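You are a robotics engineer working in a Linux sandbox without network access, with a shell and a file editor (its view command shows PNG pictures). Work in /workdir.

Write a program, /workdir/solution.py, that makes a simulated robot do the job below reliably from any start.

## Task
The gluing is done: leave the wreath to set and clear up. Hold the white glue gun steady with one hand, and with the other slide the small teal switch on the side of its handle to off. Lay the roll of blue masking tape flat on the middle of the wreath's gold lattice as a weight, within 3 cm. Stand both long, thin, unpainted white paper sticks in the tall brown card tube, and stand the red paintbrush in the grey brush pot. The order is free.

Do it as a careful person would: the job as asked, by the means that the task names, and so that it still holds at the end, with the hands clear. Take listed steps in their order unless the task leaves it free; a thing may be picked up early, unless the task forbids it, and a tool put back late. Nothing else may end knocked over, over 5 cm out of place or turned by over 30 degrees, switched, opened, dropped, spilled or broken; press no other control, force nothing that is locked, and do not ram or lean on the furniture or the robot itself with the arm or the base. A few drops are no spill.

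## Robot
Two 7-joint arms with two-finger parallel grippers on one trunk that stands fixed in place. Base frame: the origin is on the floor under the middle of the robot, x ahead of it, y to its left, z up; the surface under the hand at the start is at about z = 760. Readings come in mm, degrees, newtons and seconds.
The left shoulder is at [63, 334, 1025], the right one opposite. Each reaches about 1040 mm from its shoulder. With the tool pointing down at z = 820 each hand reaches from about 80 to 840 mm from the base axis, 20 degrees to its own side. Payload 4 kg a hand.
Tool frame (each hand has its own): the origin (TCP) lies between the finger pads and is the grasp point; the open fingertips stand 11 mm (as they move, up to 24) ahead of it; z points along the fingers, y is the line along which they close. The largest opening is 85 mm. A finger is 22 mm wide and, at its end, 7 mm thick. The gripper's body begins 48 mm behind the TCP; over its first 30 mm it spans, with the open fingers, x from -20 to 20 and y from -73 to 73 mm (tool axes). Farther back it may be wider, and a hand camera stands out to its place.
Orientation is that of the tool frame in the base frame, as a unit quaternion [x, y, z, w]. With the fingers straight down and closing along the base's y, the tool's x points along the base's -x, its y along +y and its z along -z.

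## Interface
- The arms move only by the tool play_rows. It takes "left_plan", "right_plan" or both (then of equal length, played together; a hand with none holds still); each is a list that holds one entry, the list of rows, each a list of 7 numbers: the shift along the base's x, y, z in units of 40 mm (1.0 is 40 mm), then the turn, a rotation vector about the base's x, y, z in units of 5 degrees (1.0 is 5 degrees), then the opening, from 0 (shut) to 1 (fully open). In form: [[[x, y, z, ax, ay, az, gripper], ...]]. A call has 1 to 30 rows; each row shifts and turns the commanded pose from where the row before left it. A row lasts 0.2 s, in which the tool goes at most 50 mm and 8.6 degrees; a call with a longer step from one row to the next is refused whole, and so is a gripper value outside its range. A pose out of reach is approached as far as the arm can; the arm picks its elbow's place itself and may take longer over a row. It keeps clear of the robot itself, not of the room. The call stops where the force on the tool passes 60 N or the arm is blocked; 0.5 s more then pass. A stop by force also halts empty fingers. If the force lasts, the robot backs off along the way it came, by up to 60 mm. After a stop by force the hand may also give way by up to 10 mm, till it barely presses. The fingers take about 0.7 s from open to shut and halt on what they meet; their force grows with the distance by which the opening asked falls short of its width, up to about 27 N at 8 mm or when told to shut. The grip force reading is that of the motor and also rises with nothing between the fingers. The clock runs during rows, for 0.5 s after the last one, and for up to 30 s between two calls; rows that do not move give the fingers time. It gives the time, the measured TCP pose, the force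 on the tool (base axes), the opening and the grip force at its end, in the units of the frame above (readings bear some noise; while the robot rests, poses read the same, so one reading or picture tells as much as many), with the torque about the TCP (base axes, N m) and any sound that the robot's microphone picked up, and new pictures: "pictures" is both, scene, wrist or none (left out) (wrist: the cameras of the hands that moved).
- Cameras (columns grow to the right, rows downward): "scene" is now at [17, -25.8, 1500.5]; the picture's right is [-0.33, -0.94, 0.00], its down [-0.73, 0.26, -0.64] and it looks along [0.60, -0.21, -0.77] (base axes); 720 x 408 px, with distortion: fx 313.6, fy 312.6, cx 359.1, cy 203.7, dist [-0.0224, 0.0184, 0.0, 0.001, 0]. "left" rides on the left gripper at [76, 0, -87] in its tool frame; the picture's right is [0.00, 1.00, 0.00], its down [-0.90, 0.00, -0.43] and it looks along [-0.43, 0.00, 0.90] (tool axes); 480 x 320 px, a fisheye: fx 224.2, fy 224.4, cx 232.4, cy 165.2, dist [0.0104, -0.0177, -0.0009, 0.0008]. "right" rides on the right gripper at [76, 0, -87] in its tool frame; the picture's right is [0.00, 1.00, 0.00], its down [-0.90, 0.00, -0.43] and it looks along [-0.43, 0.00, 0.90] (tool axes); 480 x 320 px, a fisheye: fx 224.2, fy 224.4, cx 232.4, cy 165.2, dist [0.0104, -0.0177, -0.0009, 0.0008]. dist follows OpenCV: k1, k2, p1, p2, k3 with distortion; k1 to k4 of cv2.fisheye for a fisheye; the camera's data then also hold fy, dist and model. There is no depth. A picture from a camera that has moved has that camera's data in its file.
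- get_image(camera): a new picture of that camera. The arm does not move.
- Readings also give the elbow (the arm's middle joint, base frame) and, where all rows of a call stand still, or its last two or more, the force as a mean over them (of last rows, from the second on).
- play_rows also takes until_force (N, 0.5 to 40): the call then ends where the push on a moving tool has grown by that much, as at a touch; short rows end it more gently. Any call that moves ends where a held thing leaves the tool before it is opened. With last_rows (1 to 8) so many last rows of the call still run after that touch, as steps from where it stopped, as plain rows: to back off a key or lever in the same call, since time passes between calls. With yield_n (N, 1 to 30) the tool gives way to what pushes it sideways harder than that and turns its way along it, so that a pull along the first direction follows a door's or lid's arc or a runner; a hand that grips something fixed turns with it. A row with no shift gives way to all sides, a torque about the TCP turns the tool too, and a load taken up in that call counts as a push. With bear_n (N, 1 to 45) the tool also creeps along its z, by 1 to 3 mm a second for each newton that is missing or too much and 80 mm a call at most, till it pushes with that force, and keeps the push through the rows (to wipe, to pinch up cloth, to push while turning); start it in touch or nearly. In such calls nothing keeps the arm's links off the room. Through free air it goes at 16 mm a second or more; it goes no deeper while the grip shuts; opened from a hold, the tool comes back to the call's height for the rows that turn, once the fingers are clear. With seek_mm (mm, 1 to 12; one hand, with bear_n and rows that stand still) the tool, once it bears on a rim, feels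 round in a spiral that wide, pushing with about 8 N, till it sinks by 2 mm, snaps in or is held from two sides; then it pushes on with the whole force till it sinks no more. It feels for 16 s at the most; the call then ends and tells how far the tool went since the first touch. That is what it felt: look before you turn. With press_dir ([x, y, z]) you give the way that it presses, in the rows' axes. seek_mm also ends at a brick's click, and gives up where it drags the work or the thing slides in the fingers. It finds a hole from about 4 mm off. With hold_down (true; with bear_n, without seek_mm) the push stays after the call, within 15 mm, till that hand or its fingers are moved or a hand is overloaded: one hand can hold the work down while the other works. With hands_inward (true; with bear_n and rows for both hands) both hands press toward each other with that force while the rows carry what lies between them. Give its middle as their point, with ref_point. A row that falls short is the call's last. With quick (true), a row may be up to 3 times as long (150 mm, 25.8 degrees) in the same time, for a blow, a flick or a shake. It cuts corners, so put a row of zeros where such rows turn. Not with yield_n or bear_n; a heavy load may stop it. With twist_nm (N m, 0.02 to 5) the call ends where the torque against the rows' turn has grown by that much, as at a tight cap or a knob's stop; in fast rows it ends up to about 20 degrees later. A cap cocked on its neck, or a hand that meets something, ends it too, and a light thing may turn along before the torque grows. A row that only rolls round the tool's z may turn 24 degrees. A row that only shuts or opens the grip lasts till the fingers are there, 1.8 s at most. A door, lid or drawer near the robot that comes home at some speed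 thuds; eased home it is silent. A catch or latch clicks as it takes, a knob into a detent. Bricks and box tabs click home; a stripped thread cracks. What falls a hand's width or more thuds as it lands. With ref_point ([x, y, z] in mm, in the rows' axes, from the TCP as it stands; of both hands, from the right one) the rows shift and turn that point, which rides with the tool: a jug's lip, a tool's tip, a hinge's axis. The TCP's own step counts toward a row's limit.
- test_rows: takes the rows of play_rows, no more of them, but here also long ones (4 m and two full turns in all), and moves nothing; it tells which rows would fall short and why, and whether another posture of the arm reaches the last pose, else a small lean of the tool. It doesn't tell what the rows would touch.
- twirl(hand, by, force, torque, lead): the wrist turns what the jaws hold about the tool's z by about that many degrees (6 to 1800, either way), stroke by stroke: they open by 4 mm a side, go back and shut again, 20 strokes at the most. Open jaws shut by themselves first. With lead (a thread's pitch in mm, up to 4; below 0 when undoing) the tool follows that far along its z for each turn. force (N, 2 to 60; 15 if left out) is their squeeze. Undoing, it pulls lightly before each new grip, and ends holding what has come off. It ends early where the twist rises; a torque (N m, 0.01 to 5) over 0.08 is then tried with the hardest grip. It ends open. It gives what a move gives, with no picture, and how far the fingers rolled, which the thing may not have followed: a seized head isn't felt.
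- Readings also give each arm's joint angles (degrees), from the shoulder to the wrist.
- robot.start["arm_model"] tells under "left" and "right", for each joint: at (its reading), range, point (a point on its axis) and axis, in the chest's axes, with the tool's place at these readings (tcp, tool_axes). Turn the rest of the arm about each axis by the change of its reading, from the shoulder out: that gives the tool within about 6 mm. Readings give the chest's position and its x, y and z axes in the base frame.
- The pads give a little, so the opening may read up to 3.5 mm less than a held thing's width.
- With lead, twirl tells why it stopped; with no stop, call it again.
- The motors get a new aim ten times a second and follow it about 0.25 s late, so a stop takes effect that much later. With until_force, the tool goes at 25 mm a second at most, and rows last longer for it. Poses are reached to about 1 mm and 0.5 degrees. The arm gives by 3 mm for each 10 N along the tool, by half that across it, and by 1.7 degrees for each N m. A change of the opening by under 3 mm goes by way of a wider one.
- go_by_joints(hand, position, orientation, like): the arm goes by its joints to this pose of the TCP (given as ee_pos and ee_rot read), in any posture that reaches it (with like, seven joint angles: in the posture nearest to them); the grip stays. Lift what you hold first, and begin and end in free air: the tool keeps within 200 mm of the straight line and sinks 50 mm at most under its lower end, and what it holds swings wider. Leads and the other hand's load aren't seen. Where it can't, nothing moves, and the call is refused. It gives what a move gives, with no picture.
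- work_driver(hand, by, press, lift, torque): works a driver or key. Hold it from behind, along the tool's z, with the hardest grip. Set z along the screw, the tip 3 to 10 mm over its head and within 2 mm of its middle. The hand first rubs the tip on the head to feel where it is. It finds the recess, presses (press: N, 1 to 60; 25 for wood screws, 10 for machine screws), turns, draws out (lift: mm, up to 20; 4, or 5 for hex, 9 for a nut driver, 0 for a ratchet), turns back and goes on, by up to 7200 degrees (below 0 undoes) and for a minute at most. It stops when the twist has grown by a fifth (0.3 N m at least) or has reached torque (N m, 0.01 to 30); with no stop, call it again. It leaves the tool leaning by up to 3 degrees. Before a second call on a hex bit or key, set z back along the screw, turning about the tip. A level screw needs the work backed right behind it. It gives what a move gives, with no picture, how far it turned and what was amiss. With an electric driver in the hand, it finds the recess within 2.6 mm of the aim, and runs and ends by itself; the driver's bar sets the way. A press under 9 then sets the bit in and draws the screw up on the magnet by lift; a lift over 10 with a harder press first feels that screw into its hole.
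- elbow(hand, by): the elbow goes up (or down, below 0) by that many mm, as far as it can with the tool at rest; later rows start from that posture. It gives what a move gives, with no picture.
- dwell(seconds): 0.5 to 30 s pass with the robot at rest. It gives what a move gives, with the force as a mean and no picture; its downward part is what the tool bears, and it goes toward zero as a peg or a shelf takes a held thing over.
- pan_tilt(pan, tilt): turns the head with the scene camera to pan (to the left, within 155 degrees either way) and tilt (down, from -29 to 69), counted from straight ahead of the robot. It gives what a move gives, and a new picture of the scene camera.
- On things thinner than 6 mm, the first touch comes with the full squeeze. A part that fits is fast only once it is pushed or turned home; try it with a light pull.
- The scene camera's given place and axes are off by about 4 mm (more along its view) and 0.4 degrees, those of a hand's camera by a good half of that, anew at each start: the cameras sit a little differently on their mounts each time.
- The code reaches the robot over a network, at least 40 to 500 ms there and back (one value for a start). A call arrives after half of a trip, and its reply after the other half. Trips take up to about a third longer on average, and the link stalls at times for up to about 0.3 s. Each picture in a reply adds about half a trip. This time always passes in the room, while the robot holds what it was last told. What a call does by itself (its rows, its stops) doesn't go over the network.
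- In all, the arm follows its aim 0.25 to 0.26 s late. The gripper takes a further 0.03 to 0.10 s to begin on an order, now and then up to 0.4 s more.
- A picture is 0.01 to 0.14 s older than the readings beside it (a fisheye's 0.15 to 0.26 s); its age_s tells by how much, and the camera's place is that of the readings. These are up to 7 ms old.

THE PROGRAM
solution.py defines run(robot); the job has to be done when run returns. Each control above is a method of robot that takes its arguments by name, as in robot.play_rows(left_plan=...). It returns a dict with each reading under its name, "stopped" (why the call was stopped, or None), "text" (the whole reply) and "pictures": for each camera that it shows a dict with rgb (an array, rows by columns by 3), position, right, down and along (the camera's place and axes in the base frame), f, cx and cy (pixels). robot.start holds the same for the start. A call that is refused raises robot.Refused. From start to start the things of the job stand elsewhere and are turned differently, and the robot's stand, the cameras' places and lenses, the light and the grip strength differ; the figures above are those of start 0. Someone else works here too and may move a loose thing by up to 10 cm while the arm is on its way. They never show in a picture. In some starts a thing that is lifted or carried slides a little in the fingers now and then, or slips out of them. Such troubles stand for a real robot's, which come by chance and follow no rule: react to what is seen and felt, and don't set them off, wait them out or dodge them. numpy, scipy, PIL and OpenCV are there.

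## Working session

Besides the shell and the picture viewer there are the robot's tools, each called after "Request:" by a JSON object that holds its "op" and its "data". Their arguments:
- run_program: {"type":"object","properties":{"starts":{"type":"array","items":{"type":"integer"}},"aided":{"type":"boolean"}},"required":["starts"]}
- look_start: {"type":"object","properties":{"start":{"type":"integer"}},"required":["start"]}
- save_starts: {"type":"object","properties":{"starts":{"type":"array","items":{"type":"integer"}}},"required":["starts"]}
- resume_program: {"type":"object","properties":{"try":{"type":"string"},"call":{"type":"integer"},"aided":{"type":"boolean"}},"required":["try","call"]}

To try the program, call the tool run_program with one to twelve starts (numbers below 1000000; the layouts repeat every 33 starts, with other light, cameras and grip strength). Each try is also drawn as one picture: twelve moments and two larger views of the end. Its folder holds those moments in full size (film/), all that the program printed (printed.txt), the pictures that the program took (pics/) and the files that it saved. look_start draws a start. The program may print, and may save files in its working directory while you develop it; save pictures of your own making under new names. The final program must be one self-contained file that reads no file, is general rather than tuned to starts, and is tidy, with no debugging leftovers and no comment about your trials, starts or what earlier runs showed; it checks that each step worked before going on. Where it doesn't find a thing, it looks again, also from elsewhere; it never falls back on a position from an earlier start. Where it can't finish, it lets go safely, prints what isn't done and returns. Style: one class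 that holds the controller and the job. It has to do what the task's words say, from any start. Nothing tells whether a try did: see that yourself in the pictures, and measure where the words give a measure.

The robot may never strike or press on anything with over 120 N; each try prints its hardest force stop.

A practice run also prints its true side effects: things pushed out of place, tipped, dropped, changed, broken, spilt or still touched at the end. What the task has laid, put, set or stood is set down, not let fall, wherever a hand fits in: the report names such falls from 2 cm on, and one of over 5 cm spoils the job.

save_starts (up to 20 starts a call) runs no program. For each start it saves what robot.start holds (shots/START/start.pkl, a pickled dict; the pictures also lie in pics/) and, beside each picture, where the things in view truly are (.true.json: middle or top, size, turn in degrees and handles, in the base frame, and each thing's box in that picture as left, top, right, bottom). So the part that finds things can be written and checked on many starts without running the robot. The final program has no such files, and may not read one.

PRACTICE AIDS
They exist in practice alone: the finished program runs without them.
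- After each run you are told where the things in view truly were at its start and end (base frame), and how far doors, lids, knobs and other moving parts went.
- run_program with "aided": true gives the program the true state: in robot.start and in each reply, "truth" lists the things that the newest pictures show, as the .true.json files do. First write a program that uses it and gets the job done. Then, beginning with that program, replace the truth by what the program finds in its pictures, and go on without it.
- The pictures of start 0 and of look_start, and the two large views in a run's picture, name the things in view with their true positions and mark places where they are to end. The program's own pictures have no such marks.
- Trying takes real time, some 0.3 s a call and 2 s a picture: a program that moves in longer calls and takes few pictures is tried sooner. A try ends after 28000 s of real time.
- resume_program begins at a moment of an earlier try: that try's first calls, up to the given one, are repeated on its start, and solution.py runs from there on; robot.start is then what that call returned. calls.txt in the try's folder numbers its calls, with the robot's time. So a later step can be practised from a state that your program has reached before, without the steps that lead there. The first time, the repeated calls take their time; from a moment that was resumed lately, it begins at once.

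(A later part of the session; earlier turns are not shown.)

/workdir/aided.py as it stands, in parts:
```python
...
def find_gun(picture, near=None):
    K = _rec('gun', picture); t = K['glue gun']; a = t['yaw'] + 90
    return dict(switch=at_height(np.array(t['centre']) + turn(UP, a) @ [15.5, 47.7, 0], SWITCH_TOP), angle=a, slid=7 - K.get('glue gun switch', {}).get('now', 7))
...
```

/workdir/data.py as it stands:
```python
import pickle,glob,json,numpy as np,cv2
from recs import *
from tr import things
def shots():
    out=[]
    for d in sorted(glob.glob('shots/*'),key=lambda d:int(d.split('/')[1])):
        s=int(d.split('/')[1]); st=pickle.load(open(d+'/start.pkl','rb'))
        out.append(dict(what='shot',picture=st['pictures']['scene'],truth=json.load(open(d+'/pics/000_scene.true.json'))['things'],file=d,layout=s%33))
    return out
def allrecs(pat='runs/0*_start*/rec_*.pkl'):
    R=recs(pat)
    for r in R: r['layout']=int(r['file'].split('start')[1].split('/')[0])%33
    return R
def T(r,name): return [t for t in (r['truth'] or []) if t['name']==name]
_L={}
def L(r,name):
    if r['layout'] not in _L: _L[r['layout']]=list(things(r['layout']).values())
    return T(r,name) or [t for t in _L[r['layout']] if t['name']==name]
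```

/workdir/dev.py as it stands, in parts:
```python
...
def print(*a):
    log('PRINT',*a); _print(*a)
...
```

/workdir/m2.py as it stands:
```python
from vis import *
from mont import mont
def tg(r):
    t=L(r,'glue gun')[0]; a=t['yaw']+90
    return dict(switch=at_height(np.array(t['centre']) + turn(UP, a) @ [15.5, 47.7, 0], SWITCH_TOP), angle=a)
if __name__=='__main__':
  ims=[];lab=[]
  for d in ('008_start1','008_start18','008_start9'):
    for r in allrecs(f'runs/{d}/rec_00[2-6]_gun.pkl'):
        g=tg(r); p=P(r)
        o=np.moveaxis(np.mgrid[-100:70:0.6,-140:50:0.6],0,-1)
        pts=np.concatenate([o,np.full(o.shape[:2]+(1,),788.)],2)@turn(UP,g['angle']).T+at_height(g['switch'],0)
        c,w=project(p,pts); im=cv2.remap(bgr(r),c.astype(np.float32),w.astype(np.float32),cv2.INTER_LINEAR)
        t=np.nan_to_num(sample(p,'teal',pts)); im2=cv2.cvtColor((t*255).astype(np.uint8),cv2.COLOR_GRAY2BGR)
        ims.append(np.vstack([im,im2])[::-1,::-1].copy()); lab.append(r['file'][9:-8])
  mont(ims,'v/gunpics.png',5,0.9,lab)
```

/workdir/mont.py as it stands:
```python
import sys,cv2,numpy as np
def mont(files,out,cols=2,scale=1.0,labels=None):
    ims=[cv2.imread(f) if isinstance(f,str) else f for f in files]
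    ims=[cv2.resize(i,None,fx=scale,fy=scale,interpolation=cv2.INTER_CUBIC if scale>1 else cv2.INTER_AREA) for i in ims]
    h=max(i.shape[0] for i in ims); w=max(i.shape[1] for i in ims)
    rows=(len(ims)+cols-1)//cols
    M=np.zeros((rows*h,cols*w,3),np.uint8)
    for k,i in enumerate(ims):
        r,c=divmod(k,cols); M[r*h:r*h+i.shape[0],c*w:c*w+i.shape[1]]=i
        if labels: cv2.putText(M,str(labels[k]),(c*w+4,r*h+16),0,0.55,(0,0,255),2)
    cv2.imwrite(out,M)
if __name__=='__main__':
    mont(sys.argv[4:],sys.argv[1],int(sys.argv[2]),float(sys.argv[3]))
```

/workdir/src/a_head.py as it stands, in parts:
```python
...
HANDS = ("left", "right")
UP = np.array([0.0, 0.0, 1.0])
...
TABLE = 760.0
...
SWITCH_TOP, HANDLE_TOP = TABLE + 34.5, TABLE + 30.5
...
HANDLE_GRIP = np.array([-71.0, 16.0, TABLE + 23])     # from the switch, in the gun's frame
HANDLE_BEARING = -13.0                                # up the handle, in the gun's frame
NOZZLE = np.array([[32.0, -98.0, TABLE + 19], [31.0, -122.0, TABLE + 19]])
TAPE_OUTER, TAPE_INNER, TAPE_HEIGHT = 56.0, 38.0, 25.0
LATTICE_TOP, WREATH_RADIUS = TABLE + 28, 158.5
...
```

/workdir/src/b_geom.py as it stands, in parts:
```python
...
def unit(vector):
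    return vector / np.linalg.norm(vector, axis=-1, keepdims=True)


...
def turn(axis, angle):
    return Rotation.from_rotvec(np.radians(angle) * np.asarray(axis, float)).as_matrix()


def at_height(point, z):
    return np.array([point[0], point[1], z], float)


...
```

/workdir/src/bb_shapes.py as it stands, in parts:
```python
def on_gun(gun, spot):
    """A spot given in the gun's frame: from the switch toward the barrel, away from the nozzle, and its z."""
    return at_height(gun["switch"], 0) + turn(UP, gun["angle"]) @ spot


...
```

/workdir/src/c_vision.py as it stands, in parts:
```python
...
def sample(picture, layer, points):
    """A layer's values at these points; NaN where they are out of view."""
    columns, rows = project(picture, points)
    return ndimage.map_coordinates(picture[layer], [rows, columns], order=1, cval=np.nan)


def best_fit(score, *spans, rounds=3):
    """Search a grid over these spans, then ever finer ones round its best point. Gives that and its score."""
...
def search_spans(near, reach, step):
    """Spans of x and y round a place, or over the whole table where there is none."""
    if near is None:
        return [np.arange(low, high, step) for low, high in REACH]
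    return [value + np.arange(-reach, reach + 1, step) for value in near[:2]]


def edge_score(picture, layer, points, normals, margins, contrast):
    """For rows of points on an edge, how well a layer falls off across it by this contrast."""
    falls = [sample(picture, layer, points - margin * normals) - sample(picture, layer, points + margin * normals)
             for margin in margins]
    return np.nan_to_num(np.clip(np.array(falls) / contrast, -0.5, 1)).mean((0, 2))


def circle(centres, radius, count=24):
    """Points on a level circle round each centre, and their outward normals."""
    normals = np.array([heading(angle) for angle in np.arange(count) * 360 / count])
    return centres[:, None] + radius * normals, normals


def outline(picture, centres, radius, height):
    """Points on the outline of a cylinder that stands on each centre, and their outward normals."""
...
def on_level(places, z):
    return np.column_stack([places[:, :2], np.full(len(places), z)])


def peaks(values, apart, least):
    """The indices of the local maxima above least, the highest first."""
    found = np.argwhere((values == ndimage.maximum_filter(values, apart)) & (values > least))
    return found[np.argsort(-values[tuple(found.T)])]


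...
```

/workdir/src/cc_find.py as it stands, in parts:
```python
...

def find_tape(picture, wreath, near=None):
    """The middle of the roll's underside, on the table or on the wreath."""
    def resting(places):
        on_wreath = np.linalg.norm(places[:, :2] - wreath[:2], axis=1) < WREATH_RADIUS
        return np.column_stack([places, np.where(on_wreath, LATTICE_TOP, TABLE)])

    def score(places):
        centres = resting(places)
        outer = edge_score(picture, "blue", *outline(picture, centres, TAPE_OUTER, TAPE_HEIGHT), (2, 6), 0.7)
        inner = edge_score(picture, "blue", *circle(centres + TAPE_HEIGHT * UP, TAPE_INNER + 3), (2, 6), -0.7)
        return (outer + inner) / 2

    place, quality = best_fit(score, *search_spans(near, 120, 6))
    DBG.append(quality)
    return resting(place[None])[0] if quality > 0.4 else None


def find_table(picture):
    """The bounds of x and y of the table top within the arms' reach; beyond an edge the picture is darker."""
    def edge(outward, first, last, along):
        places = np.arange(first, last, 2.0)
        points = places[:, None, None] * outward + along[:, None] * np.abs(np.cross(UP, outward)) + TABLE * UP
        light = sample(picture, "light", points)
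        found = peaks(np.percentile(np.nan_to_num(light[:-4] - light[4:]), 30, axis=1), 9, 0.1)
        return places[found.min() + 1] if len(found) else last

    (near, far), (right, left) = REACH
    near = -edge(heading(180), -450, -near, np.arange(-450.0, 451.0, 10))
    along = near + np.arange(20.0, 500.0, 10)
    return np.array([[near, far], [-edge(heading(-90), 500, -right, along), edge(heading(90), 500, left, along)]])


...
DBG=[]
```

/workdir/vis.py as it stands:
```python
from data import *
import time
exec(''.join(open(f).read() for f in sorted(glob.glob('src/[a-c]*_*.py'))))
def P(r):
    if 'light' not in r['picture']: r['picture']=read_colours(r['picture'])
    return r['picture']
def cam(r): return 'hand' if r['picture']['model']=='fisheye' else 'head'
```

View /workdir/v/gunpics.png

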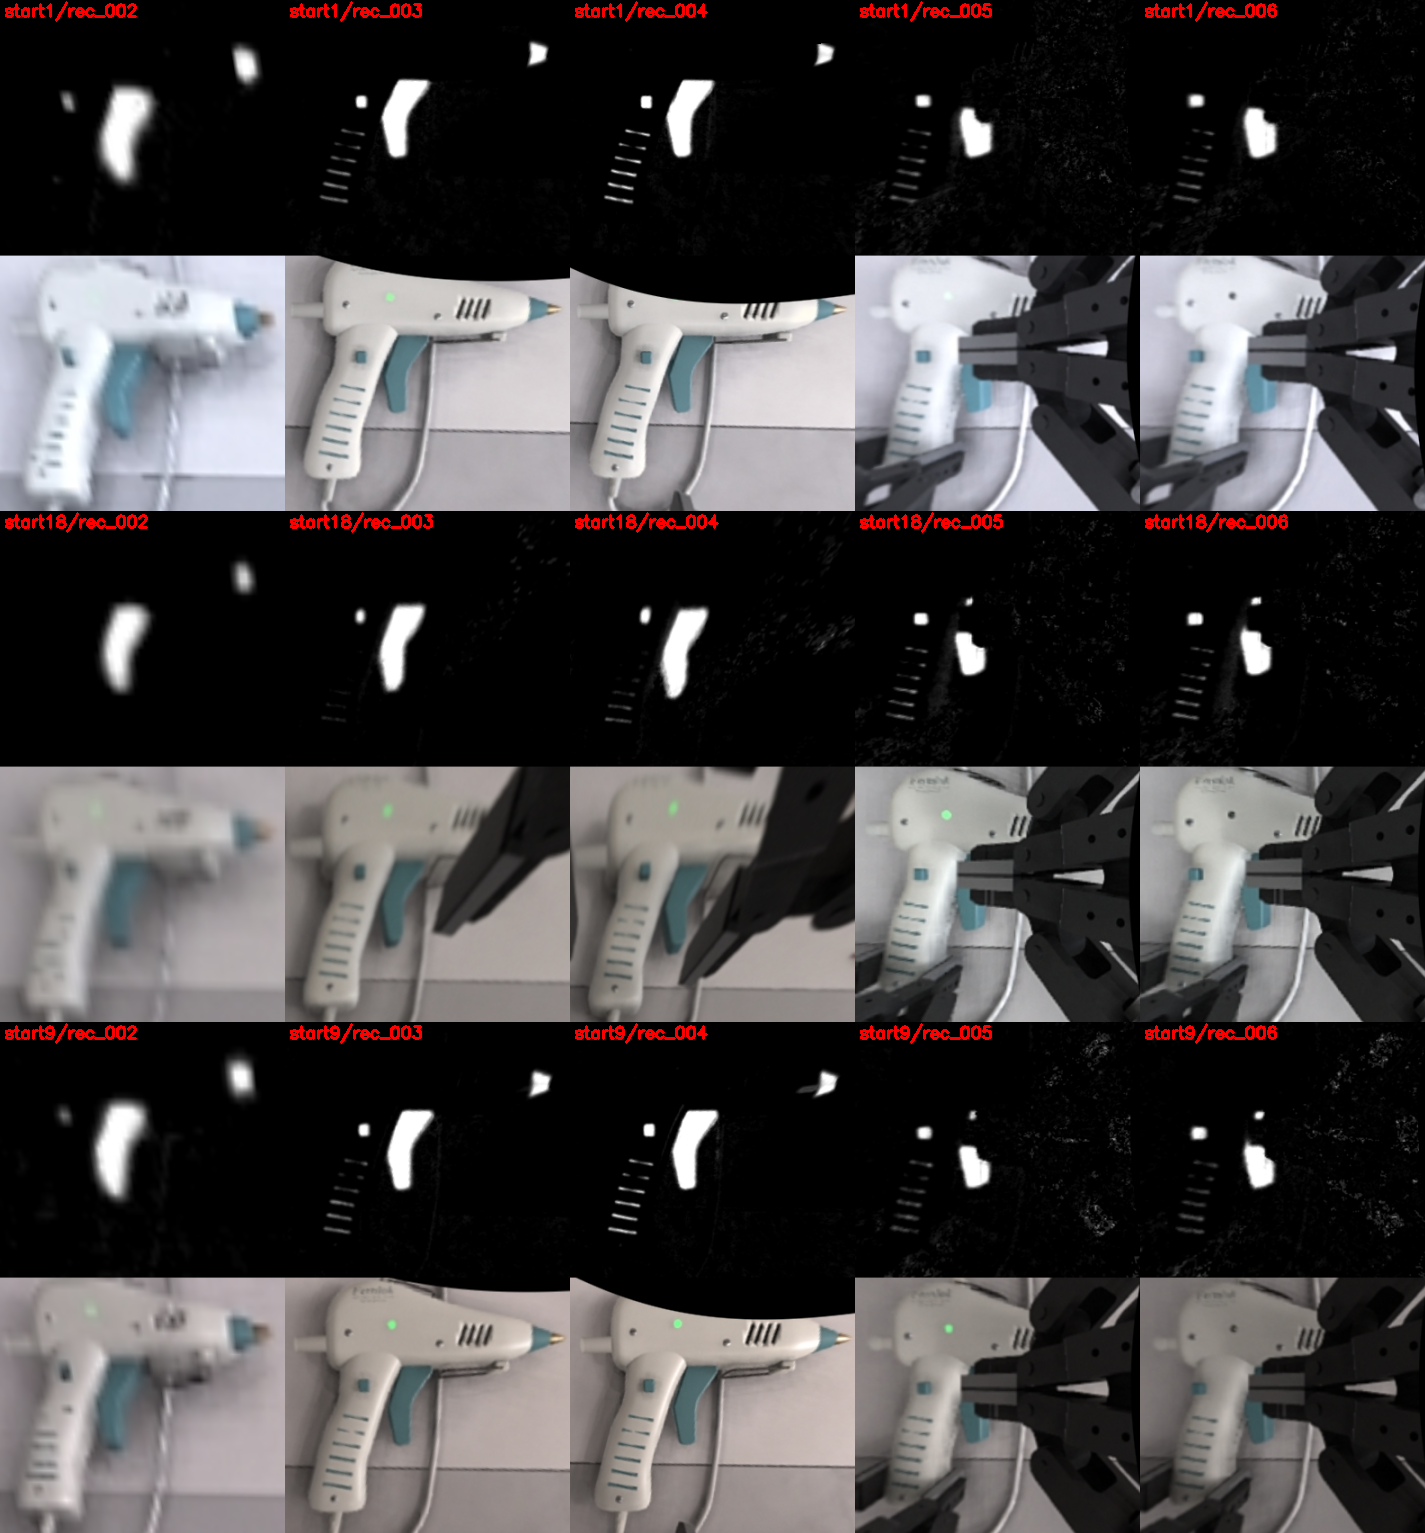

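```bash
cd /workdir && python3 - <<'E'
s=open('src/a_head.py').read()
s=s.replace("""NOZZLE = np""","""TRIGGER = np.array([[15, -25], [-15, -13], [-38, -18], [-38, -30], [-10, -32], [8, -45], [15, -45]], float)
TRIGGER_TOP = TABLE + 24
CONE, LAMP = np.array([32.0, -119.0, TABLE + 22]), np.array([41.0, -15.0, TABLE + 39])
NOZZLE = np""")
open('src/a_head.py','w').write(s)
s=open('src/cc_find.py').read()
s=s.replace('''def find_table(picture):''','''def find_gun(picture):
    """The glue gun's frame, from its teal parts: the trigger, the cone of the nozzle and the switch."""
    sides = np.roll(TRIGGER, -1, 0) - TRIGGER
    edge = on_level(np.vstack([TRIGGER + share * sides for share in (0.15, 0.38, 0.62, 0.85)]), TRIGGER_TOP)
    outward = np.tile(np.cross(unit(on_level(sides, 0)), UP), (4, 1))
    middle = at_height(TRIGGER.mean(0), 0)
    parts = [(edge, outward, 0.5), (*circle(CONE[None], 7, 8), 0.3), (*circle((SWITCH_TOP - 2) * UP[None], 4, 8), 0.2)]

    def score(frames):
        spins = Rotation.from_euler("z", -frames[:, 2:], degrees=True).as_matrix()
        return sum(weight * edge_score(picture, "teal", on_level(frames, 0)[:, None] + (points - middle) @ spins,
                                       normals @ spins, (1.5, 4), 0.9) for points, normals, weight in parts)

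    places = np.stack(np.meshgrid(*search_spans(None, 0, 3.0), indexing="ij"), -1)
    teal = np.nan_to_num(sample(picture, "teal", on_level(places.reshape(-1, 2), TRIGGER_TOP))).reshape(places.shape[:2])
    fits = [best_fit(score, *search_spans(places[tuple(peak)], 12, 4), np.arange(-180.0, 180.0, 6))
            for peak in peaks(ndimage.gaussian_filter(teal, 4), 15, 0.15)[:4]]
    frame, quality = max(fits, key=lambda fit: fit[1], default=(None, 0))
    DBG.append(quality); DBG2[:]=sorted(f[1] for f in fits)
    if quality < 0.3:
        return None
    return {"switch": at_height(frame[:2] - (turn(UP, frame[2]) @ middle)[:2], SWITCH_TOP), "angle": frame[2]}


def find_dot(picture, layer, near, radius, contrast):
    """The middle of a dot that stands out by this contrast, level with near and close to it."""
    def score(places):
        return edge_score(picture, layer, *circle(on_level(places, near[2]), radius, 12), (1, 2, 3), contrast)

    place, quality = best_fit(score, *search_spans(near, 11, 1.0), rounds=1)
    DBG.append(quality)
    return at_height(place, near[2]) if quality > 0.1 else None


def find_table(picture):''')
s+='DBG2=[]\n'
open('src/cc_find.py','w').write(s)
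E
cat > ev4.py <<'E'
from m2 import *
np.set_printoptions(suppress=True,linewidth=160)
import sys
R=[r for r in allrecs(sys.argv[1] if len(sys.argv)>1 else 'runs/00[78]_start*/rec_*_gun.pkl')]
o={}
for r in R+shots():
    p=P(r); g=tg(r)
    k=cam(r)
    if k=='hand': k=min(HANDS,key=lambda h:np.linalg.norm(r['poses'][h][0]-p['position']))
    if k=='right':
        s=find_dot(p,'teal',on_gun(g,[0,3,SWITCH_TOP-1]),4,0.9); q=DBG[-1]
        l=find_dot(p,'light',on_gun(g,LAMP),2.5,-0.3); q2=DBG[-1]
        sw=L(r,'glue gun switch')[0]
        print(r['file'][5:-8],sw['now'],(s-sw['centre']).round(1)[:2],'%.2f'%q,None if l is None else (turn(UP,-g['angle'])@(s-l)).round(1)[:2],'%.2f'%q2)
        continue
    t0=time.time(); e=find_gun(p)
    if e is None: print('none',r['file'],DBG[-1]); continue
    v=[*(on_gun(e,HANDLE_GRIP)-on_gun(g,HANDLE_GRIP))[:2],e['angle']-g['angle'],DBG[-1],DBG2[-2] if len(DBG2)>1 else 0,time.time()-t0]
    o.setdefault(k,[]).append(v)
    if np.hypot(*v[:2])>(14 if k=='head' else 4) or abs(v[2])>3: print('  ',k,r['file'],np.round(v,2))
for k,v in o.items():
    v=np.array(v); print(k,len(v),'mean',v.mean(0).round(2),'sd',v.std(0).round(2),'minq',v[:,3].min().round(2),'max2',v[:,4].max().round(2))
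E
python3 ev4.py
```

```text
   head runs/007_start0/rec_002_gun.pkl [-22.66 -16.26   9.44   0.39   0.1    0.22]
007_start0/rec_005 7.0 [-2.3  2.2] 0.93 None 0.09
007_start0/rec_006 -0.0 [-2.6  2.2] 0.92 [-37.3  27.2] 1.00
   head runs/007_start1/rec_002_gun.pkl [-19.12 -12.57   9.67   0.35   0.21   0.22]
   head runs/007_start1/rec_005_gun.pkl [-20.69 -13.82  10.33   0.35   0.21   0.22]
   head runs/007_start1/rec_008_gun.pkl [-20.43 -13.82  10.33   0.35   0.2    0.21]
   head runs/007_start1/rec_011_gun.pkl [-18.66 -12.69   9.89   0.36   0.2    0.21]
   head runs/007_start1/rec_014_gun.pkl [-18.67 -13.11  10.11   0.36   0.21   0.21]
   head runs/007_start2/rec_002_gun.pkl [-25.99 -16.58   9.89   0.33   0.21   0.21]
007_start2/rec_005 7.0 [-4.4 -2. ] 0.92 [-58.   19.3] 0.37
007_start2/rec_006 -0.0 [-4.4 -2. ] 0.91 [-36.8  26.9] 1.00
   head runs/007_start3/rec_002_gun.pkl [-11.21 -14.     8.33   0.44   0.22   0.22]
007_start3/rec_005 7.0 [ 0.4 -0.5] 0.95 [-41.6  19.7] 0.17
007_start3/rec_006 -0.0 [ 0.1 -0.5] 0.92 [-37.   26.9] 1.00
   head runs/008_start1/rec_002_gun.pkl [-5.02 -3.57  3.67  0.38  0.21  0.19]
008_start1/rec_005 7.0 [ 3.2 -0.3] 0.91 None 0.04
008_start1/rec_006 -0.0 [ 3.3 -0.7] 0.88 [-37.2  27.6] 1.00
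   head runs/008_start14/rec_002_gun.pkl [ -9.07 -13.65   8.78   0.4    0.25   0.22]
008_start14/rec_005 7.0 [0.2 3.7] 0.88 None 0.01
008_start14/rec_006 -0.0 [0.5 4. ] 0.87 [-38.7  27.7] 1.00
   head runs/008_start16/rec_002_gun.pkl [-14.09 -14.03  10.78   0.41   0.24   0.2 ]
   head runs/008_start16/rec_007_gun.pkl [-13.67 -13.46  10.56   0.42   0.23   0.21]
   head runs/008_start16/rec_012_gun.pkl [-13.82 -13.61  10.56   0.41   0.23   0.21]
008_start16/rec_015 7.0 [-0.5  2. ] 0.93 [-54.  16.] 0.16
008_start16/rec_016 -0.0 [-0.8  1.4] 0.88 [-38.3  28. ] 1.00
   head runs/008_start18/rec_002_gun.pkl [-16.58 -10.56   8.33   0.34   0.17   0.2 ]
   left runs/008_start18/rec_003_gun.pkl [-4.91  0.21 -0.11  0.58  0.    0.07]
   left runs/008_start18/rec_004_gun.pkl [-5.83  0.56  0.11  0.59  0.11  0.12]
008_start18/rec_005 7.0 [-2.3  1.5] 0.95 [-40.1  16.3] 0.14
008_start18/rec_006 -0.0 [-1.3  0.9] 0.91 [-36.7  27.2] 1.00
   head runs/008_start19/rec_002_gun.pkl [-15.35  -0.67   8.56   0.4    0.22   0.2 ]
008_start19/rec_005 7.0 [-2.9 -0.1] 0.96 [-52.7   9.1] 0.15
008_start19/rec_006 -0.0 [-2.9  0.9] 0.93 [-37.   27.2] 1.00
   head runs/008_start24/rec_002_gun.pkl [ 5.24 -3.3   4.78  0.43  0.27  0.2 ]
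   head runs/008_start24/rec_007_gun.pkl [ 5.24 -3.74  4.78  0.43  0.04  0.2 ]
   head runs/008_start24/rec_012_gun.pkl [ 5.24 -3.44  4.78  0.43  0.27  0.21]
   head runs/008_start24/rec_017_gun.pkl [ 5.24 -3.74  4.78  0.42  0.1   0.21]
   head runs/008_start24/rec_022_gun.pkl [ 5.24 -3.3   4.78  0.43  0.27  0.2 ]
   head runs/008_start31/rec_002_gun.pkl [-26.27 -12.29   9.22   0.36   0.09   0.19]
008_start31/rec_005 7.0 [-4.3  0.2] 0.90 [-53.8  15.4] 0.18
008_start31/rec_006 0.0 [-4.3  0.9] 0.87 [-38.7  27.6] 1.00
   head runs/008_start9/rec_002_gun.pkl [-10.59  -7.44   8.11   0.4    0.16   0.2 ]
   left runs/008_start9/rec_003_gun.pkl [-3.04 -5.25  0.78  0.87  0.12  0.21]
   left runs/008_start9/rec_004_gun.pkl [-2.9  -5.25  0.78  0.79  0.13  0.2 ]
008_start9/rec_005 7.0 [-3.1 -0.4] 0.91 [-37.7  14.6] 0.20
008_start9/rec_006 -0.0 [-2.4 -1.7] 0.88 [-38.2  25.3] 1.00
   head shots/0 [-9.59 -5.96  3.22  0.38  0.23  0.2 ]
   head shots/1 [-17.87 -11.62   9.     0.37   0.22   0.16]
   head shots/2 [-30.66 -18.88  11.89   0.32   0.19   0.15]
   head shots/3 [ -9.6  -13.17   7.89   0.45   0.23   0.15]
   head shots/4 [-11.99 -14.63   9.44   0.42   0.26   0.11]
none shots/5 0.2959891788598013
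   head shots/6 [-19.11 -12.46   8.78   0.42   0.25   0.2 ]
   head shots/7 [-17.99 -17.9   11.     0.39   0.21   0.16]
   head shots/8 [-18.65 -15.36   9.     0.34   0.2    0.15]
   head shots/9 [ 0.51 -1.48  4.56  0.43  0.25  0.11]
   head shots/10 [-3.09 -4.54  3.44  0.38  0.17  0.19]
   head shots/11 [-6.1  -4.5   7.67  0.4   0.25  0.15]
   head shots/12 [ -7.28 -20.1    9.     0.33   0.     0.07]
   head shots/13 [-13.51 -15.38  11.     0.41   0.26   0.15]
   head shots/14 [  2.1  -10.97   4.56   0.43   0.27   0.15]
   head shots/15 [-8.68 -4.23  8.56  0.38  0.22  0.1 ]
   head shots/16 [-10.62 -12.95   9.89   0.41   0.24   0.19]
   head shots/17 [-22.3  -11.85   9.22   0.38   0.23   0.15]
   head shots/18 [-17.79 -11.12   8.56   0.36   0.12   0.11]
   head shots/19 [-12.78  -1.33   9.22   0.41   0.23   0.11]
   head shots/20 [-16.79 -15.93   8.56   0.43   0.25   0.19]
   head shots/21 [-20.56 -13.53   9.67   0.4    0.21   0.11]
   head shots/22 [-19.13 -10.53  10.33   0.37   0.23   0.1 ]
   head shots/23 [-14.45 -21.54  10.56   0.4    0.26   0.15]
   head shots/24 [ -6.12 -10.06   7.89   0.41   0.26   0.15]
   head shots/25 [-22.99 -15.56  10.33   0.39   0.23   0.19]
   head shots/26 [-14.9   -0.67   8.56   0.37   0.24   0.14]
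   head shots/27 [-12.82 -10.65   8.78   0.37   0.21   0.14]
   head shots/28 [-16.57 -10.49   8.56   0.31   0.18   0.11]
   head shots/29 [-20.19 -13.52  10.11   0.38   0.24   0.11]
   head shots/30 [-37.8  -16.15   9.44   0.34   0.17   0.11]
   head shots/31 [-13.76  -4.75   2.78   0.36   0.2    0.16]
   head shots/32 [-18.69 -19.45   9.44   0.38   0.23   0.2 ]
head 54 mean [-13.43 -10.94   8.36   0.39   0.21   0.17] sd [9.2  5.42 2.3  0.03 0.06 0.04] minq 0.31 max2 0.27
left 34 mean [-0.46 -0.33  0.44  0.82  0.07  0.1 ] sd [1.85 1.65 0.51 0.08 0.1  0.05] minq 0.58 max2 0.3
```

```bash
cd /workdir && python3 - <<'E'
s=open('src/cc_find.py').read()
old=s[s.index('def find_gun'):s.index('    places = np.stack(np.meshgrid(*search_spans(None, 0, 3.0)')]
new='''def find_gun(picture):
    """The glue gun's frame, from its teal parts: the trigger, the cone of the nozzle and the switch."""
    sides = np.roll(TRIGGER, -1, 0) - TRIGGER
    edge = on_level(np.vstack([TRIGGER + share * sides for share in (0.15, 0.38, 0.62, 0.85)]), TRIGGER_TOP)
    outward = np.tile(np.cross(unit(on_level(sides, 0)), UP), (4, 1))
    middle = at_height(TRIGGER.mean(0), 0)
    parts = [(edge, outward, 0.5), (*circle(CONE[None], 8, 8), 0.35), (*circle((SWITCH_TOP - 2) * UP[None], 4, 8), 0.15)]

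    def score(frames):
        spins, total = Rotation.from_euler("z", -frames[:, 2:], degrees=True).as_matrix(), 0
        for points, normals, weight in parts:
            spots, normals = on_level(frames, 0)[:, None] + (points - middle) @ spins, normals @ spins
            if points is edge:      # where the trigger's side shows, its outline is the lower edge
                spots[..., 2] -= TRIGGER_DEPTH * (((picture["position"] - spots) * normals).sum(2) > 0)
            total += weight * edge_score(picture, "teal", spots, normals, (2, 5), 0.9)
        return total

'''
s=s.replace(old,new)
open('src/cc_find.py','w').write(s)
s=open('src/a_head.py').read()
s=s.replace("TRIGGER_TOP = TABLE + 24","TRIGGER_TOP, TRIGGER_DEPTH = TABLE + 24, 12.0")
open('src/a_head.py','w').write(s)
E
python3 ev4.py | grep -v "^00"
```

```text
   head runs/007_start0/rec_002_gun.pkl [-10.15  -5.7    3.22   0.56   0.15   0.2 ]
   head runs/007_start2/rec_002_gun.pkl [-11.59  -5.47   3.22   0.47   0.27   0.19]
   head runs/008_start16/rec_002_gun.pkl [ 1.4  -1.21  3.44  0.52  0.31  0.2 ]
   head runs/008_start16/rec_007_gun.pkl [ 1.24 -1.17  3.67  0.51  0.31  0.2 ]
   head runs/008_start16/rec_012_gun.pkl [ 0.78 -1.57  3.89  0.52  0.3   0.2 ]
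   head runs/008_start18/rec_002_gun.pkl [-11.32  -3.92   5.22   0.39   0.2    0.2 ]
   left runs/008_start18/rec_003_gun.pkl [-4.58 -1.16  1.    0.53  0.    0.07]
   left runs/008_start18/rec_004_gun.pkl [-5.86 -2.25  2.11  0.54  0.08  0.11]
   head runs/008_start24/rec_002_gun.pkl [ 6.62 -1.02  3.44  0.63  0.34  0.21]
   head runs/008_start24/rec_007_gun.pkl [ 6.31 -1.43  3.67  0.63  0.05  0.21]
   head runs/008_start24/rec_012_gun.pkl [ 6.47 -1.17  3.44  0.63  0.34  0.21]
   head runs/008_start24/rec_017_gun.pkl [ 6.16 -0.98  3.67  0.62  0.14  0.23]
   head runs/008_start24/rec_022_gun.pkl [ 6.47 -1.02  3.44  0.63  0.34  0.21]
   head runs/008_start31/rec_002_gun.pkl [-13.47  -3.05   3.89   0.52   0.13   0.21]
   left runs/008_start9/rec_003_gun.pkl [-3.21 -5.5   1.    0.89  0.1   0.22]
   left runs/008_start9/rec_004_gun.pkl [-2.9  -5.55  0.78  0.81  0.14  0.24]
   head shots/4 [-1.15 -4.79  4.11  0.56  0.33  0.11]
   head shots/5 [-9.39 -0.83  3.67  0.36  0.    0.07]
   head shots/7 [-3.3  -5.67  4.33  0.49  0.28  0.17]
   head shots/9 [2.02 0.53 3.44 0.61 0.32 0.12]
   head shots/10 [-2.94 -4.1   3.44  0.54  0.23  0.2 ]
   head shots/12 [ -1.91 -10.89   5.22   0.38   0.     0.07]
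   head shots/13 [ 0.89 -3.79  4.11  0.58  0.32  0.16]
   head shots/14 [ 2.1  -9.67  4.33  0.63  0.34  0.16]
   head shots/15 [3.44 5.27 3.22 0.5  0.29 0.11]
   head shots/16 [ 3.78 -1.7   3.22  0.53  0.3   0.21]
   head shots/18 [-10.31  -2.71   4.56   0.4    0.12   0.11]
   head shots/20 [-5.11 -6.44  3.22  0.53  0.32  0.2 ]
   head shots/21 [-11.1   -6.03   6.11   0.49   0.28   0.11]
   head shots/22 [-6.28  0.91  3.67  0.49  0.28  0.11]
   head shots/23 [-0.13 -9.83  3.67  0.56  0.33  0.16]
   head shots/24 [ 6.48 -1.21  3.22  0.62  0.33  0.18]
   head shots/25 [-8.36 -4.83  3.89  0.5   0.27  0.22]
   head shots/27 [-0.57 -1.13  3.44  0.47  0.28  0.16]
   head shots/30 [-23.04  -4.24   2.56   0.46   0.23   0.12]
   head shots/32 [-3.52 -8.14  3.22  0.55  0.29  0.21]
head 55 mean [-2.8  -1.88  3.26  0.53  0.26  0.17] sd [6.23 4.27 0.84 0.07 0.08 0.04] minq 0.36 max2 0.34
left 34 mean [-0.48 -1.05  0.69  0.82  0.08  0.1 ] sd [1.88 1.66 0.54 0.09 0.13 0.05] minq 0.53 max2 0.33
```

```bash
cd /workdir && sed -i 's/    if quality < 0.3:\n        return None//' src/cc_find.py && sed -i 's/if quality < 0.3:/if quality < 0.35:/' src/cc_find.py && grep -h ">> \(lifted\|held\|hover\)" runs/00[78]_start*/log.txt | awk '{print}' | sed 's/  */ /g' | cut -c1-130 | head -120
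```

```text
 >> lifted tape [677.0, -262.0, 890.0] 177.0 1 [877.0, 904.0] in tool [-3.7 45.5 18.5]
 >> held tape tape [786.0, 61.0, 803.0] -140.0 4 [785.0, 820.0] in tool [-3.4 46.5 18.5]
 >> lifted brush [545.0, -176.0, 879.0] 88.0 1 [874.0, 884.0] in tool [-37.9 0.5 20. ]
 >> held brush brush [400.0, 403.0, 1015.0] 176.0 89 [902.0, 1127.0] in tool [-38.1 0.6 19.1]
 >> hover brush brush [400.0, 403.0, 1015.0] 177.0 89 [902.0, 1127.0] in tool [-38. 0.6 19.1]
 >> lifted stick [405.0, 137.0, 879.0] 104.0 1 [875.0, 882.0] in tool [-121.7 0.2 21. ]
 >> held stick stick [368.0, -278.0, 1228.0] 104.0 90 [1024.0, 1432.0] in tool [-1.218e+02 -1.000e-01 2.090e+01]
 >> hover stick stick [368.0, -278.0, 1228.0] 105.0 90 [1024.0, 1432.0] in tool [-121.8 -0. 20.9]
 >> lifted stick [264.0, 51.0, 879.0] 87.0 0 [876.0, 882.0] in tool [-121.7 -0.6 22. ]
 >> held stick stick [355.0, -272.0, 1227.0] -34.0 90 [1023.0, 1431.0] in tool [-122.5 -0.3 21.8]
 >> hover stick stick [355.0, -272.0, 1227.0] -33.0 90 [1024.0, 1431.0] in tool [-122.6 -0.3 21.7]
 >> lifted tape [616.0, -330.0, 888.0] -127.0 1 [875.0, 902.0] in tool [-4.9 45.3 18. ]
 >> held tape tape [833.0, -39.0, 803.0] -102.0 1 [789.0, 816.0] in tool [-5.2 45.7 17.2]
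 >> lifted brush [571.0, -8.0, 880.0] -111.0 1 [875.0, 886.0] in tool [-37. -0.1 19.9]
 >> held brush brush [440.0, 264.0, 1016.0] 177.0 90 [904.0, 1129.0] in tool [-36.9 0. 19.5]
 >> hover brush brush [440.0, 264.0, 1016.0] 176.0 90 [904.0, 1129.0] in tool [-36.8 0. 19.5]
 >> lifted stick [351.0, -145.0, 879.0] 81.0 0 [876.0, 883.0] in tool [-121.1 0.4 22.1]
 >> held stick stick [394.0, -523.0, 1229.0] 0.0 90 [1026.0, 1433.0] in tool [-121.4 0.8 21.7]
 >> hover stick stick [394.0, -523.0, 1229.0] 1.0 90 [1026.0, 1433.0] in tool [-121.4 0.7 21.8]
 >> lifted stick [450.0, -91.0, 878.0] -92.0 1 [874.0, 881.0] in tool [-121.1 -0.3 21.7]
 >> lifted brush [446.0, 233.0, 857.0] -83.0 64 [762.0, 951.0] in tool [202.6 -16.3 41.8]
 >> held stick stick [404.0, -531.0, 1228.0] -6.0 90 [1025.0, 1432.0] in tool [-122. 0. 22.1]
 >> hover stick stick [404.0, -531.0, 1228.0] -6.0 90 [1025.0, 1432.0] in tool [-1.22e+02 -1.00e-01 2.22e+01]
 >> lifted tape [599.0, -286.0, 890.0] -156.0 0 [877.0, 902.0] in tool [ -4.3 -44.3 15.7]
 >> held tape tape [834.0, 14.0, 803.0] -130.0 0 [790.0, 815.0] in tool [ -4.2 -44.8 15.8]
 >> lifted brush [415.0, -125.0, 881.0] 81.0 1 [876.0, 886.0] in tool [-37.5 0.3 20.1]
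 >> held brush brush [440.0, 330.0, 1016.0] 15.0 90 [903.0, 1128.0] in tool [-37.1 -0.3 19.7]
 >> hover brush brush [440.0, 330.0, 1016.0] 14.0 90 [903.0, 1128.0] in tool [-37.1 -0.3 19.7]
 >> lifted stick [501.0, -21.0, 877.0] -89.0 1 [874.0, 880.0] in tool [-120.2 -0.4 21.3]
 >> held stick stick [553.0, -527.0, 1229.0] 163.0 90 [1025.0, 1433.0] in tool [-121.2 -0.9 21.8]
 >> hover stick stick [553.0, -527.0, 1229.0] 165.0 90 [1025.0, 1433.0] in tool [-121.2 -0.9 21.8]
 >> lifted stick [349.0, -59.0, 878.0] -93.0 2 [875.0, 881.0] in tool [-121.6 0.3 22. ]
 >> held stick stick [564.0, -537.0, 1229.0] 9.0 90 [1025.0, 1433.0] in tool [-121.4 -0. 21.1]
 >> hover stick stick [564.0, -537.0, 1229.0] 9.0 90 [1025.0, 1433.0] in tool [-121.4 0. 21.1]
 >> lifted tape [756.0, -373.0, 889.0] 154.0 0 [876.0, 901.0] in tool [ -3. -45.7 19. ]
 >> held tape tape [786.0, -37.0, 802.0] -170.0 1 [788.0, 815.0] in tool [ -3. -45.3 18.8]
 >> lifted brush [525.0, 86.0, 880.0] -105.0 1 [875.0, 885.0] in tool [-38.1 -0.4 20.3]
 >> held brush brush [466.0, 384.0, 1015.0] -177.0 90 [902.0, 1127.0] in tool [-38.3 -0.7 19.7]
 >> hover brush brush [466.0, 384.0, 1015.0] -177.0 90 [902.0, 1127.0] in tool [-38.1 -0.7 19.8]
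 >> lifted stick [429.0, -98.0, 877.0] -90.0 1 [874.0, 880.0] in tool [-120.7 -0.8 21.1]
 >> held stick stick [336.0, -375.0, 1229.0] -171.0 90 [1025.0, 1433.0] in tool [-121.1 -0.3 21.4]
 >> hover stick stick [336.0, -375.0, 1229.0] -171.0 90 [1025.0, 1433.0] in tool [-121.1 -0.3 21.5]
 >> lifted stick [357.0, 57.0, 879.0] -94.0 2 [876.0, 882.0] in tool [-1.211e+02 -1.000e-01 2.170e+01]
 >> lifted brush [473.0, 355.0, 857.0] -79.0 57 [763.0, 952.0] in tool [184.8 93.1 43.5]
 >> held stick stick [350.0, -379.0, 1229.0] 32.0 90 [1025.0, 1433.0] in tool [-121.3 0. 21.5]
 >> hover stick stick [351.0, -378.0, 1229.0] 32.0 90 [1025.0, 1433.0] in tool [-121.3 0.4 21.6]
 >> lifted tape [747.0, -308.0, 887.0] 62.0 0 [874.0, 900.0] in tool [-4.4 44.7 17.8]
 >> held tape tape [834.0, 13.0, 802.0] 124.0 1 [788.0, 816.0] in tool [-4.6 44.8 17.6]
 >> lifted tape [834.0, 13.0, 801.0] 124.0 1 [787.0, 815.0] in tool [174.5 149.8 98. ]
 >> lifted brush [584.0, -58.0, 879.0] 51.0 0 [875.0, 884.0] in tool [-37.8 -0.2 20.3]
 >> held brush brush [517.0, 462.0, 1016.0] 1.0 90 [903.0, 1129.0] in tool [-37.2 -0.4 19.6]
 >> hover brush brush [517.0, 462.0, 1016.0] 3.0 90 [903.0, 1128.0] in tool [-37.2 -0.4 19.6]
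 >> lifted stick [481.0, -50.0, 878.0] -90.0 2 [875.0, 882.0] in tool [-120.2 -0.2 21.9]
 >> held stick stick [410.0, -481.0, 1229.0] 111.0 90 [1025.0, 1433.0] in tool [-120.6 -0.7 20.9]
 >> hover stick stick [410.0, -481.0, 1229.0] 112.0 90 [1025.0, 1433.0] in tool [-120.6 -0.5 21. ]
 >> lifted stick [337.0, -129.0, 877.0] -86.0 1 [874.0, 880.0] in tool [-121. -0. 21.8]
 >> held stick stick [399.0, -474.0, 1228.0] -12.0 90 [1024.0, 1432.0] in tool [-1.218e+02 1.000e-01 2.240e+01]
 >> hover stick stick [399.0, -474.0, 1228.0] -11.0 90 [1024.0, 1432.0] in tool [-121.8 0.3 22.3]
 >> lifted tape [776.0, -285.0, 887.0] 9.0 0 [874.0, 900.0] in tool [-4.5 45.2 19.1]
 >> held tape tape [835.0, 12.0, 802.0] 58.0 0 [789.0, 815.0] in tool [-4.8 45.3 19.3]
 >> lifted brush [506.0, 72.0, 880.0] 98.0 1 [875.0, 886.0] in tool [-38.6 -0.4 20. ]
 >> held brush brush [432.0, 354.0, 1015.0] 7.0 90 [902.0, 1127.0] in tool [-38.3 -0.3 19.8]
 >> hover brush brush [432.0, 354.0, 1015.0] 8.0 90 [902.0, 1128.0] in tool [-38.3 -0.3 19.8]
 >> lifted stick [415.0, -66.0, 879.0] -98.0 2 [876.0, 883.0] in tool [-1.203e+02 1.000e-01 2.080e+01]
 >> held stick stick [557.0, -307.0, 1229.0] -150.0 90 [1025.0, 1433.0] in tool [-121. -0.6 21.1]
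 >> hover stick stick [557.0, -307.0, 1229.0] -149.0 90 [1025.0, 1433.0] in tool [-121.1 -0.8 21.2]
 >> lifted stick [329.0, -48.0, 878.0] 84.0 1 [874.0, 881.0] in tool [-120.4 0.7 21.5]
 >> held stick stick [545.0, -304.0, 1230.0] 150.0 90 [1026.0, 1434.0] in tool [-120.1 0.7 20.1]
 >> hover stick stick [545.0, -304.0, 1230.0] 150.0 90 [1026.0, 1434.0] in tool [-120.1 0.7 20.1]
 >> lifted tape [870.0, -333.0, 887.0] -66.0 0 [874.0, 900.0] in tool [ -5.2 -45.3 18.3]
 >> held tape tape [834.0, 12.0, 801.0] -42.0 1 [788.0, 815.0] in tool [ -5.3 -46. 18.8]
 >> lifted brush [518.0, -32.0, 879.0] -100.0 0 [874.0, 883.0] in tool [-36.6 0.7 19.6]
 >> held brush brush [425.0, 399.0, 1016.0] 20.0 90 [903.0, 1128.0] in tool [-36.8 0. 20.1]
 >> hover brush brush [425.0, 399.0, 1016.0] 20.0 90 [903.0, 1128.0] in tool [-36.8 -0. 20.1]
 >> lifted stick [481.0, -51.0, 877.0] -90.0 0 [874.0, 880.0] in tool [-122.9 -0.2 22.5]
 >> held stick stick [421.0, -344.0, 1228.0] 124.0 90 [1024.0, 1432.0] in tool [-122.2 -0.6 23. ]
 >> hover stick stick [421.0, -344.0, 1228.0] 124.0 90 [1024.0, 1432.0] in tool [-122.2 -0.4 22.8]
 >> lifted stick [391.0, 73.0, 879.0] 83.0 2 [876.0, 882.0] in tool [-1.222e+02 1.000e-01 2.090e+01]
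 >> lifted tape [692.0, -336.0, 889.0] 154.0 0 [876.0, 901.0] in tool [-2.4 44.7 18.9]
 >> held tape tape [784.0, -38.0, 803.0] -154.0 1 [789.0, 816.0] in tool [-2.8 44.9 19.2]
 >> lifted brush [513.0, -174.0, 880.0] -107.0 1 [875.0, 885.0] in tool [-37.3 -0.4 19.6]
 >> held brush brush [378.0, 280.0, 1016.0] -130.0 90 [904.0, 1129.0] in tool [-37.5 -0. 19.5]
 >> hover brush brush [378.0, 280.0, 1016.0] -130.0 90 [903.0, 1129.0] in tool [-37.4 -0. 19.5]
 >> lifted stick [428.0, -81.0, 878.0] 98.0 2 [875.0, 881.0] in tool [-120.4 -0.4 22.3]
 >> held stick stick [471.0, -508.0, 1230.0] -45.0 90 [1026.0, 1434.0] in tool [-1.202e+02 -1.000e-01 2.240e+01]
 >> hover stick stick [471.0, -508.0, 1230.0] -46.0 90 [1026.0, 1434.0] in tool [-1.202e+02 -1.000e-01 2.250e+01]
 >> lifted stick [314.0, -265.0, 879.0] -97.0 1 [876.0, 882.0] in tool [-120.7 -0.4 20.9]
 >> held stick stick [480.0, -518.0, 1229.0] -66.0 90 [1025.0, 1433.0] in tool [-121.2 -0.3 21.6]
 >> hover stick stick [480.0, -518.0, 1229.0] -66.0 90 [1025.0, 1433.0] in tool [-121.2 -0.3 21.6]
```

```bash
cd /workdir && python3 - <<'E'
s=open('src/cc_find.py').read()
old=s[s.index('def find_tape'):s.index('def find_gun')]
new='''def find_tape(picture, near=None, wreath=None):
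    """The middle of the roll's underside: level with near, or else on the table or on the wreath."""
    def resting(places):
        if near is not None:
            return on_level(places, near[2])
        on_wreath = np.linalg.norm(places - wreath[:2], axis=1) < WREATH_RADIUS
        return np.column_stack([places, np.where(on_wreath, LATTICE_TOP, TABLE)])

    def score(places):
        centres = resting(places)
        outer = edge_score(picture, "blue", *outline(picture, centres, TAPE_OUTER, TAPE_HEIGHT), (2, 6), 0.7)
        inner = edge_score(picture, "blue", *circle(centres + TAPE_HEIGHT * UP, TAPE_INNER + 3), (2, 6), -0.7)
        return (outer + inner) / 2

    place, quality = best_fit(score, *search_spans(near, 120, 5))
    DBG.append(quality)
    return resting(place[None])[0] if quality > 0.1 else None


'''
s=s.replace(old,new)
open('src/cc_find.py','w').write(s)
E
cat > ev5.py <<'E'
from vis import *
import sys
from mont import mont
np.set_printoptions(suppress=True,linewidth=160)
rng=np.random.default_rng(0)
o={}; ims=[]
for r in allrecs(sys.argv[1] if len(sys.argv)>1 else 'runs/00[78]_start*/rec_*.pkl'):
    if cam(r)!='hand' or r['what'] not in('tape','wreath','lifted','held tape') or not T(r,'masking tape'): continue
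    p=P(r); h=min(HANDS,key=lambda h:np.linalg.norm(r['poses'][h][0]-p['position'])); X,A=r['poses'][h]
    if r['what']=='lifted' and r['widths'][h]<14: continue
    t=np.array(T(r,'masking tape')[0]['centre'])-[0,0,12.5]
    k=r['what']+(' hover' if X[2]>830 else ' down')
    t0=time.time(); e=find_tape(p,t+[*rng.normal(0,15,2),0])
    if e is None: print('none',r['file']); continue
    f=unit(A[:,0]*[1,1,0]); v=[(e-t)@f,(e-t)@np.cross(UP,f),DBG[-1],time.time()-t0]
    o.setdefault(k,[]).append(v)
    if np.hypot(*v[:2])>6: print('  ',k,r['file'],np.round(v,2))
    if len(o[k])<4: ims.append(bgr(r))
for k,v in o.items():
    v=np.array(v); print(k,len(v),'mean',v.mean(0).round(2),'sd',v.std(0).round(2),'minq',v[:,2].min().round(2))
mont(ims,'v/t.png',5,0.7)
E
python3 ev5.py
```

```text
   lifted hover runs/008_start31/rec_012_lifted.pkl [2.01 7.22 0.53 0.05]
   held tape down runs/008_start31/rec_014_held_tape.pkl [2.72 6.21 0.51 0.04]
tape hover 14 mean [1.33 2.03 0.79 0.04] sd [1.63 1.45 0.05 0.  ] minq 0.66
tape down 14 mean [1.48 1.52 0.69 0.04] sd [1.14 1.74 0.1  0.  ] minq 0.49
lifted hover 12 mean [1.63 2.21 0.65 0.04] sd [1.67 2.08 0.06 0.  ] minq 0.53
wreath hover 12 mean [1.99 2.04 0.65 0.04] sd [1.39 1.59 0.06 0.  ] minq 0.53
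held tape down 12 mean [1.61 2.19 0.66 0.04] sd [1.67 2.07 0.06 0.  ] minq 0.51
```

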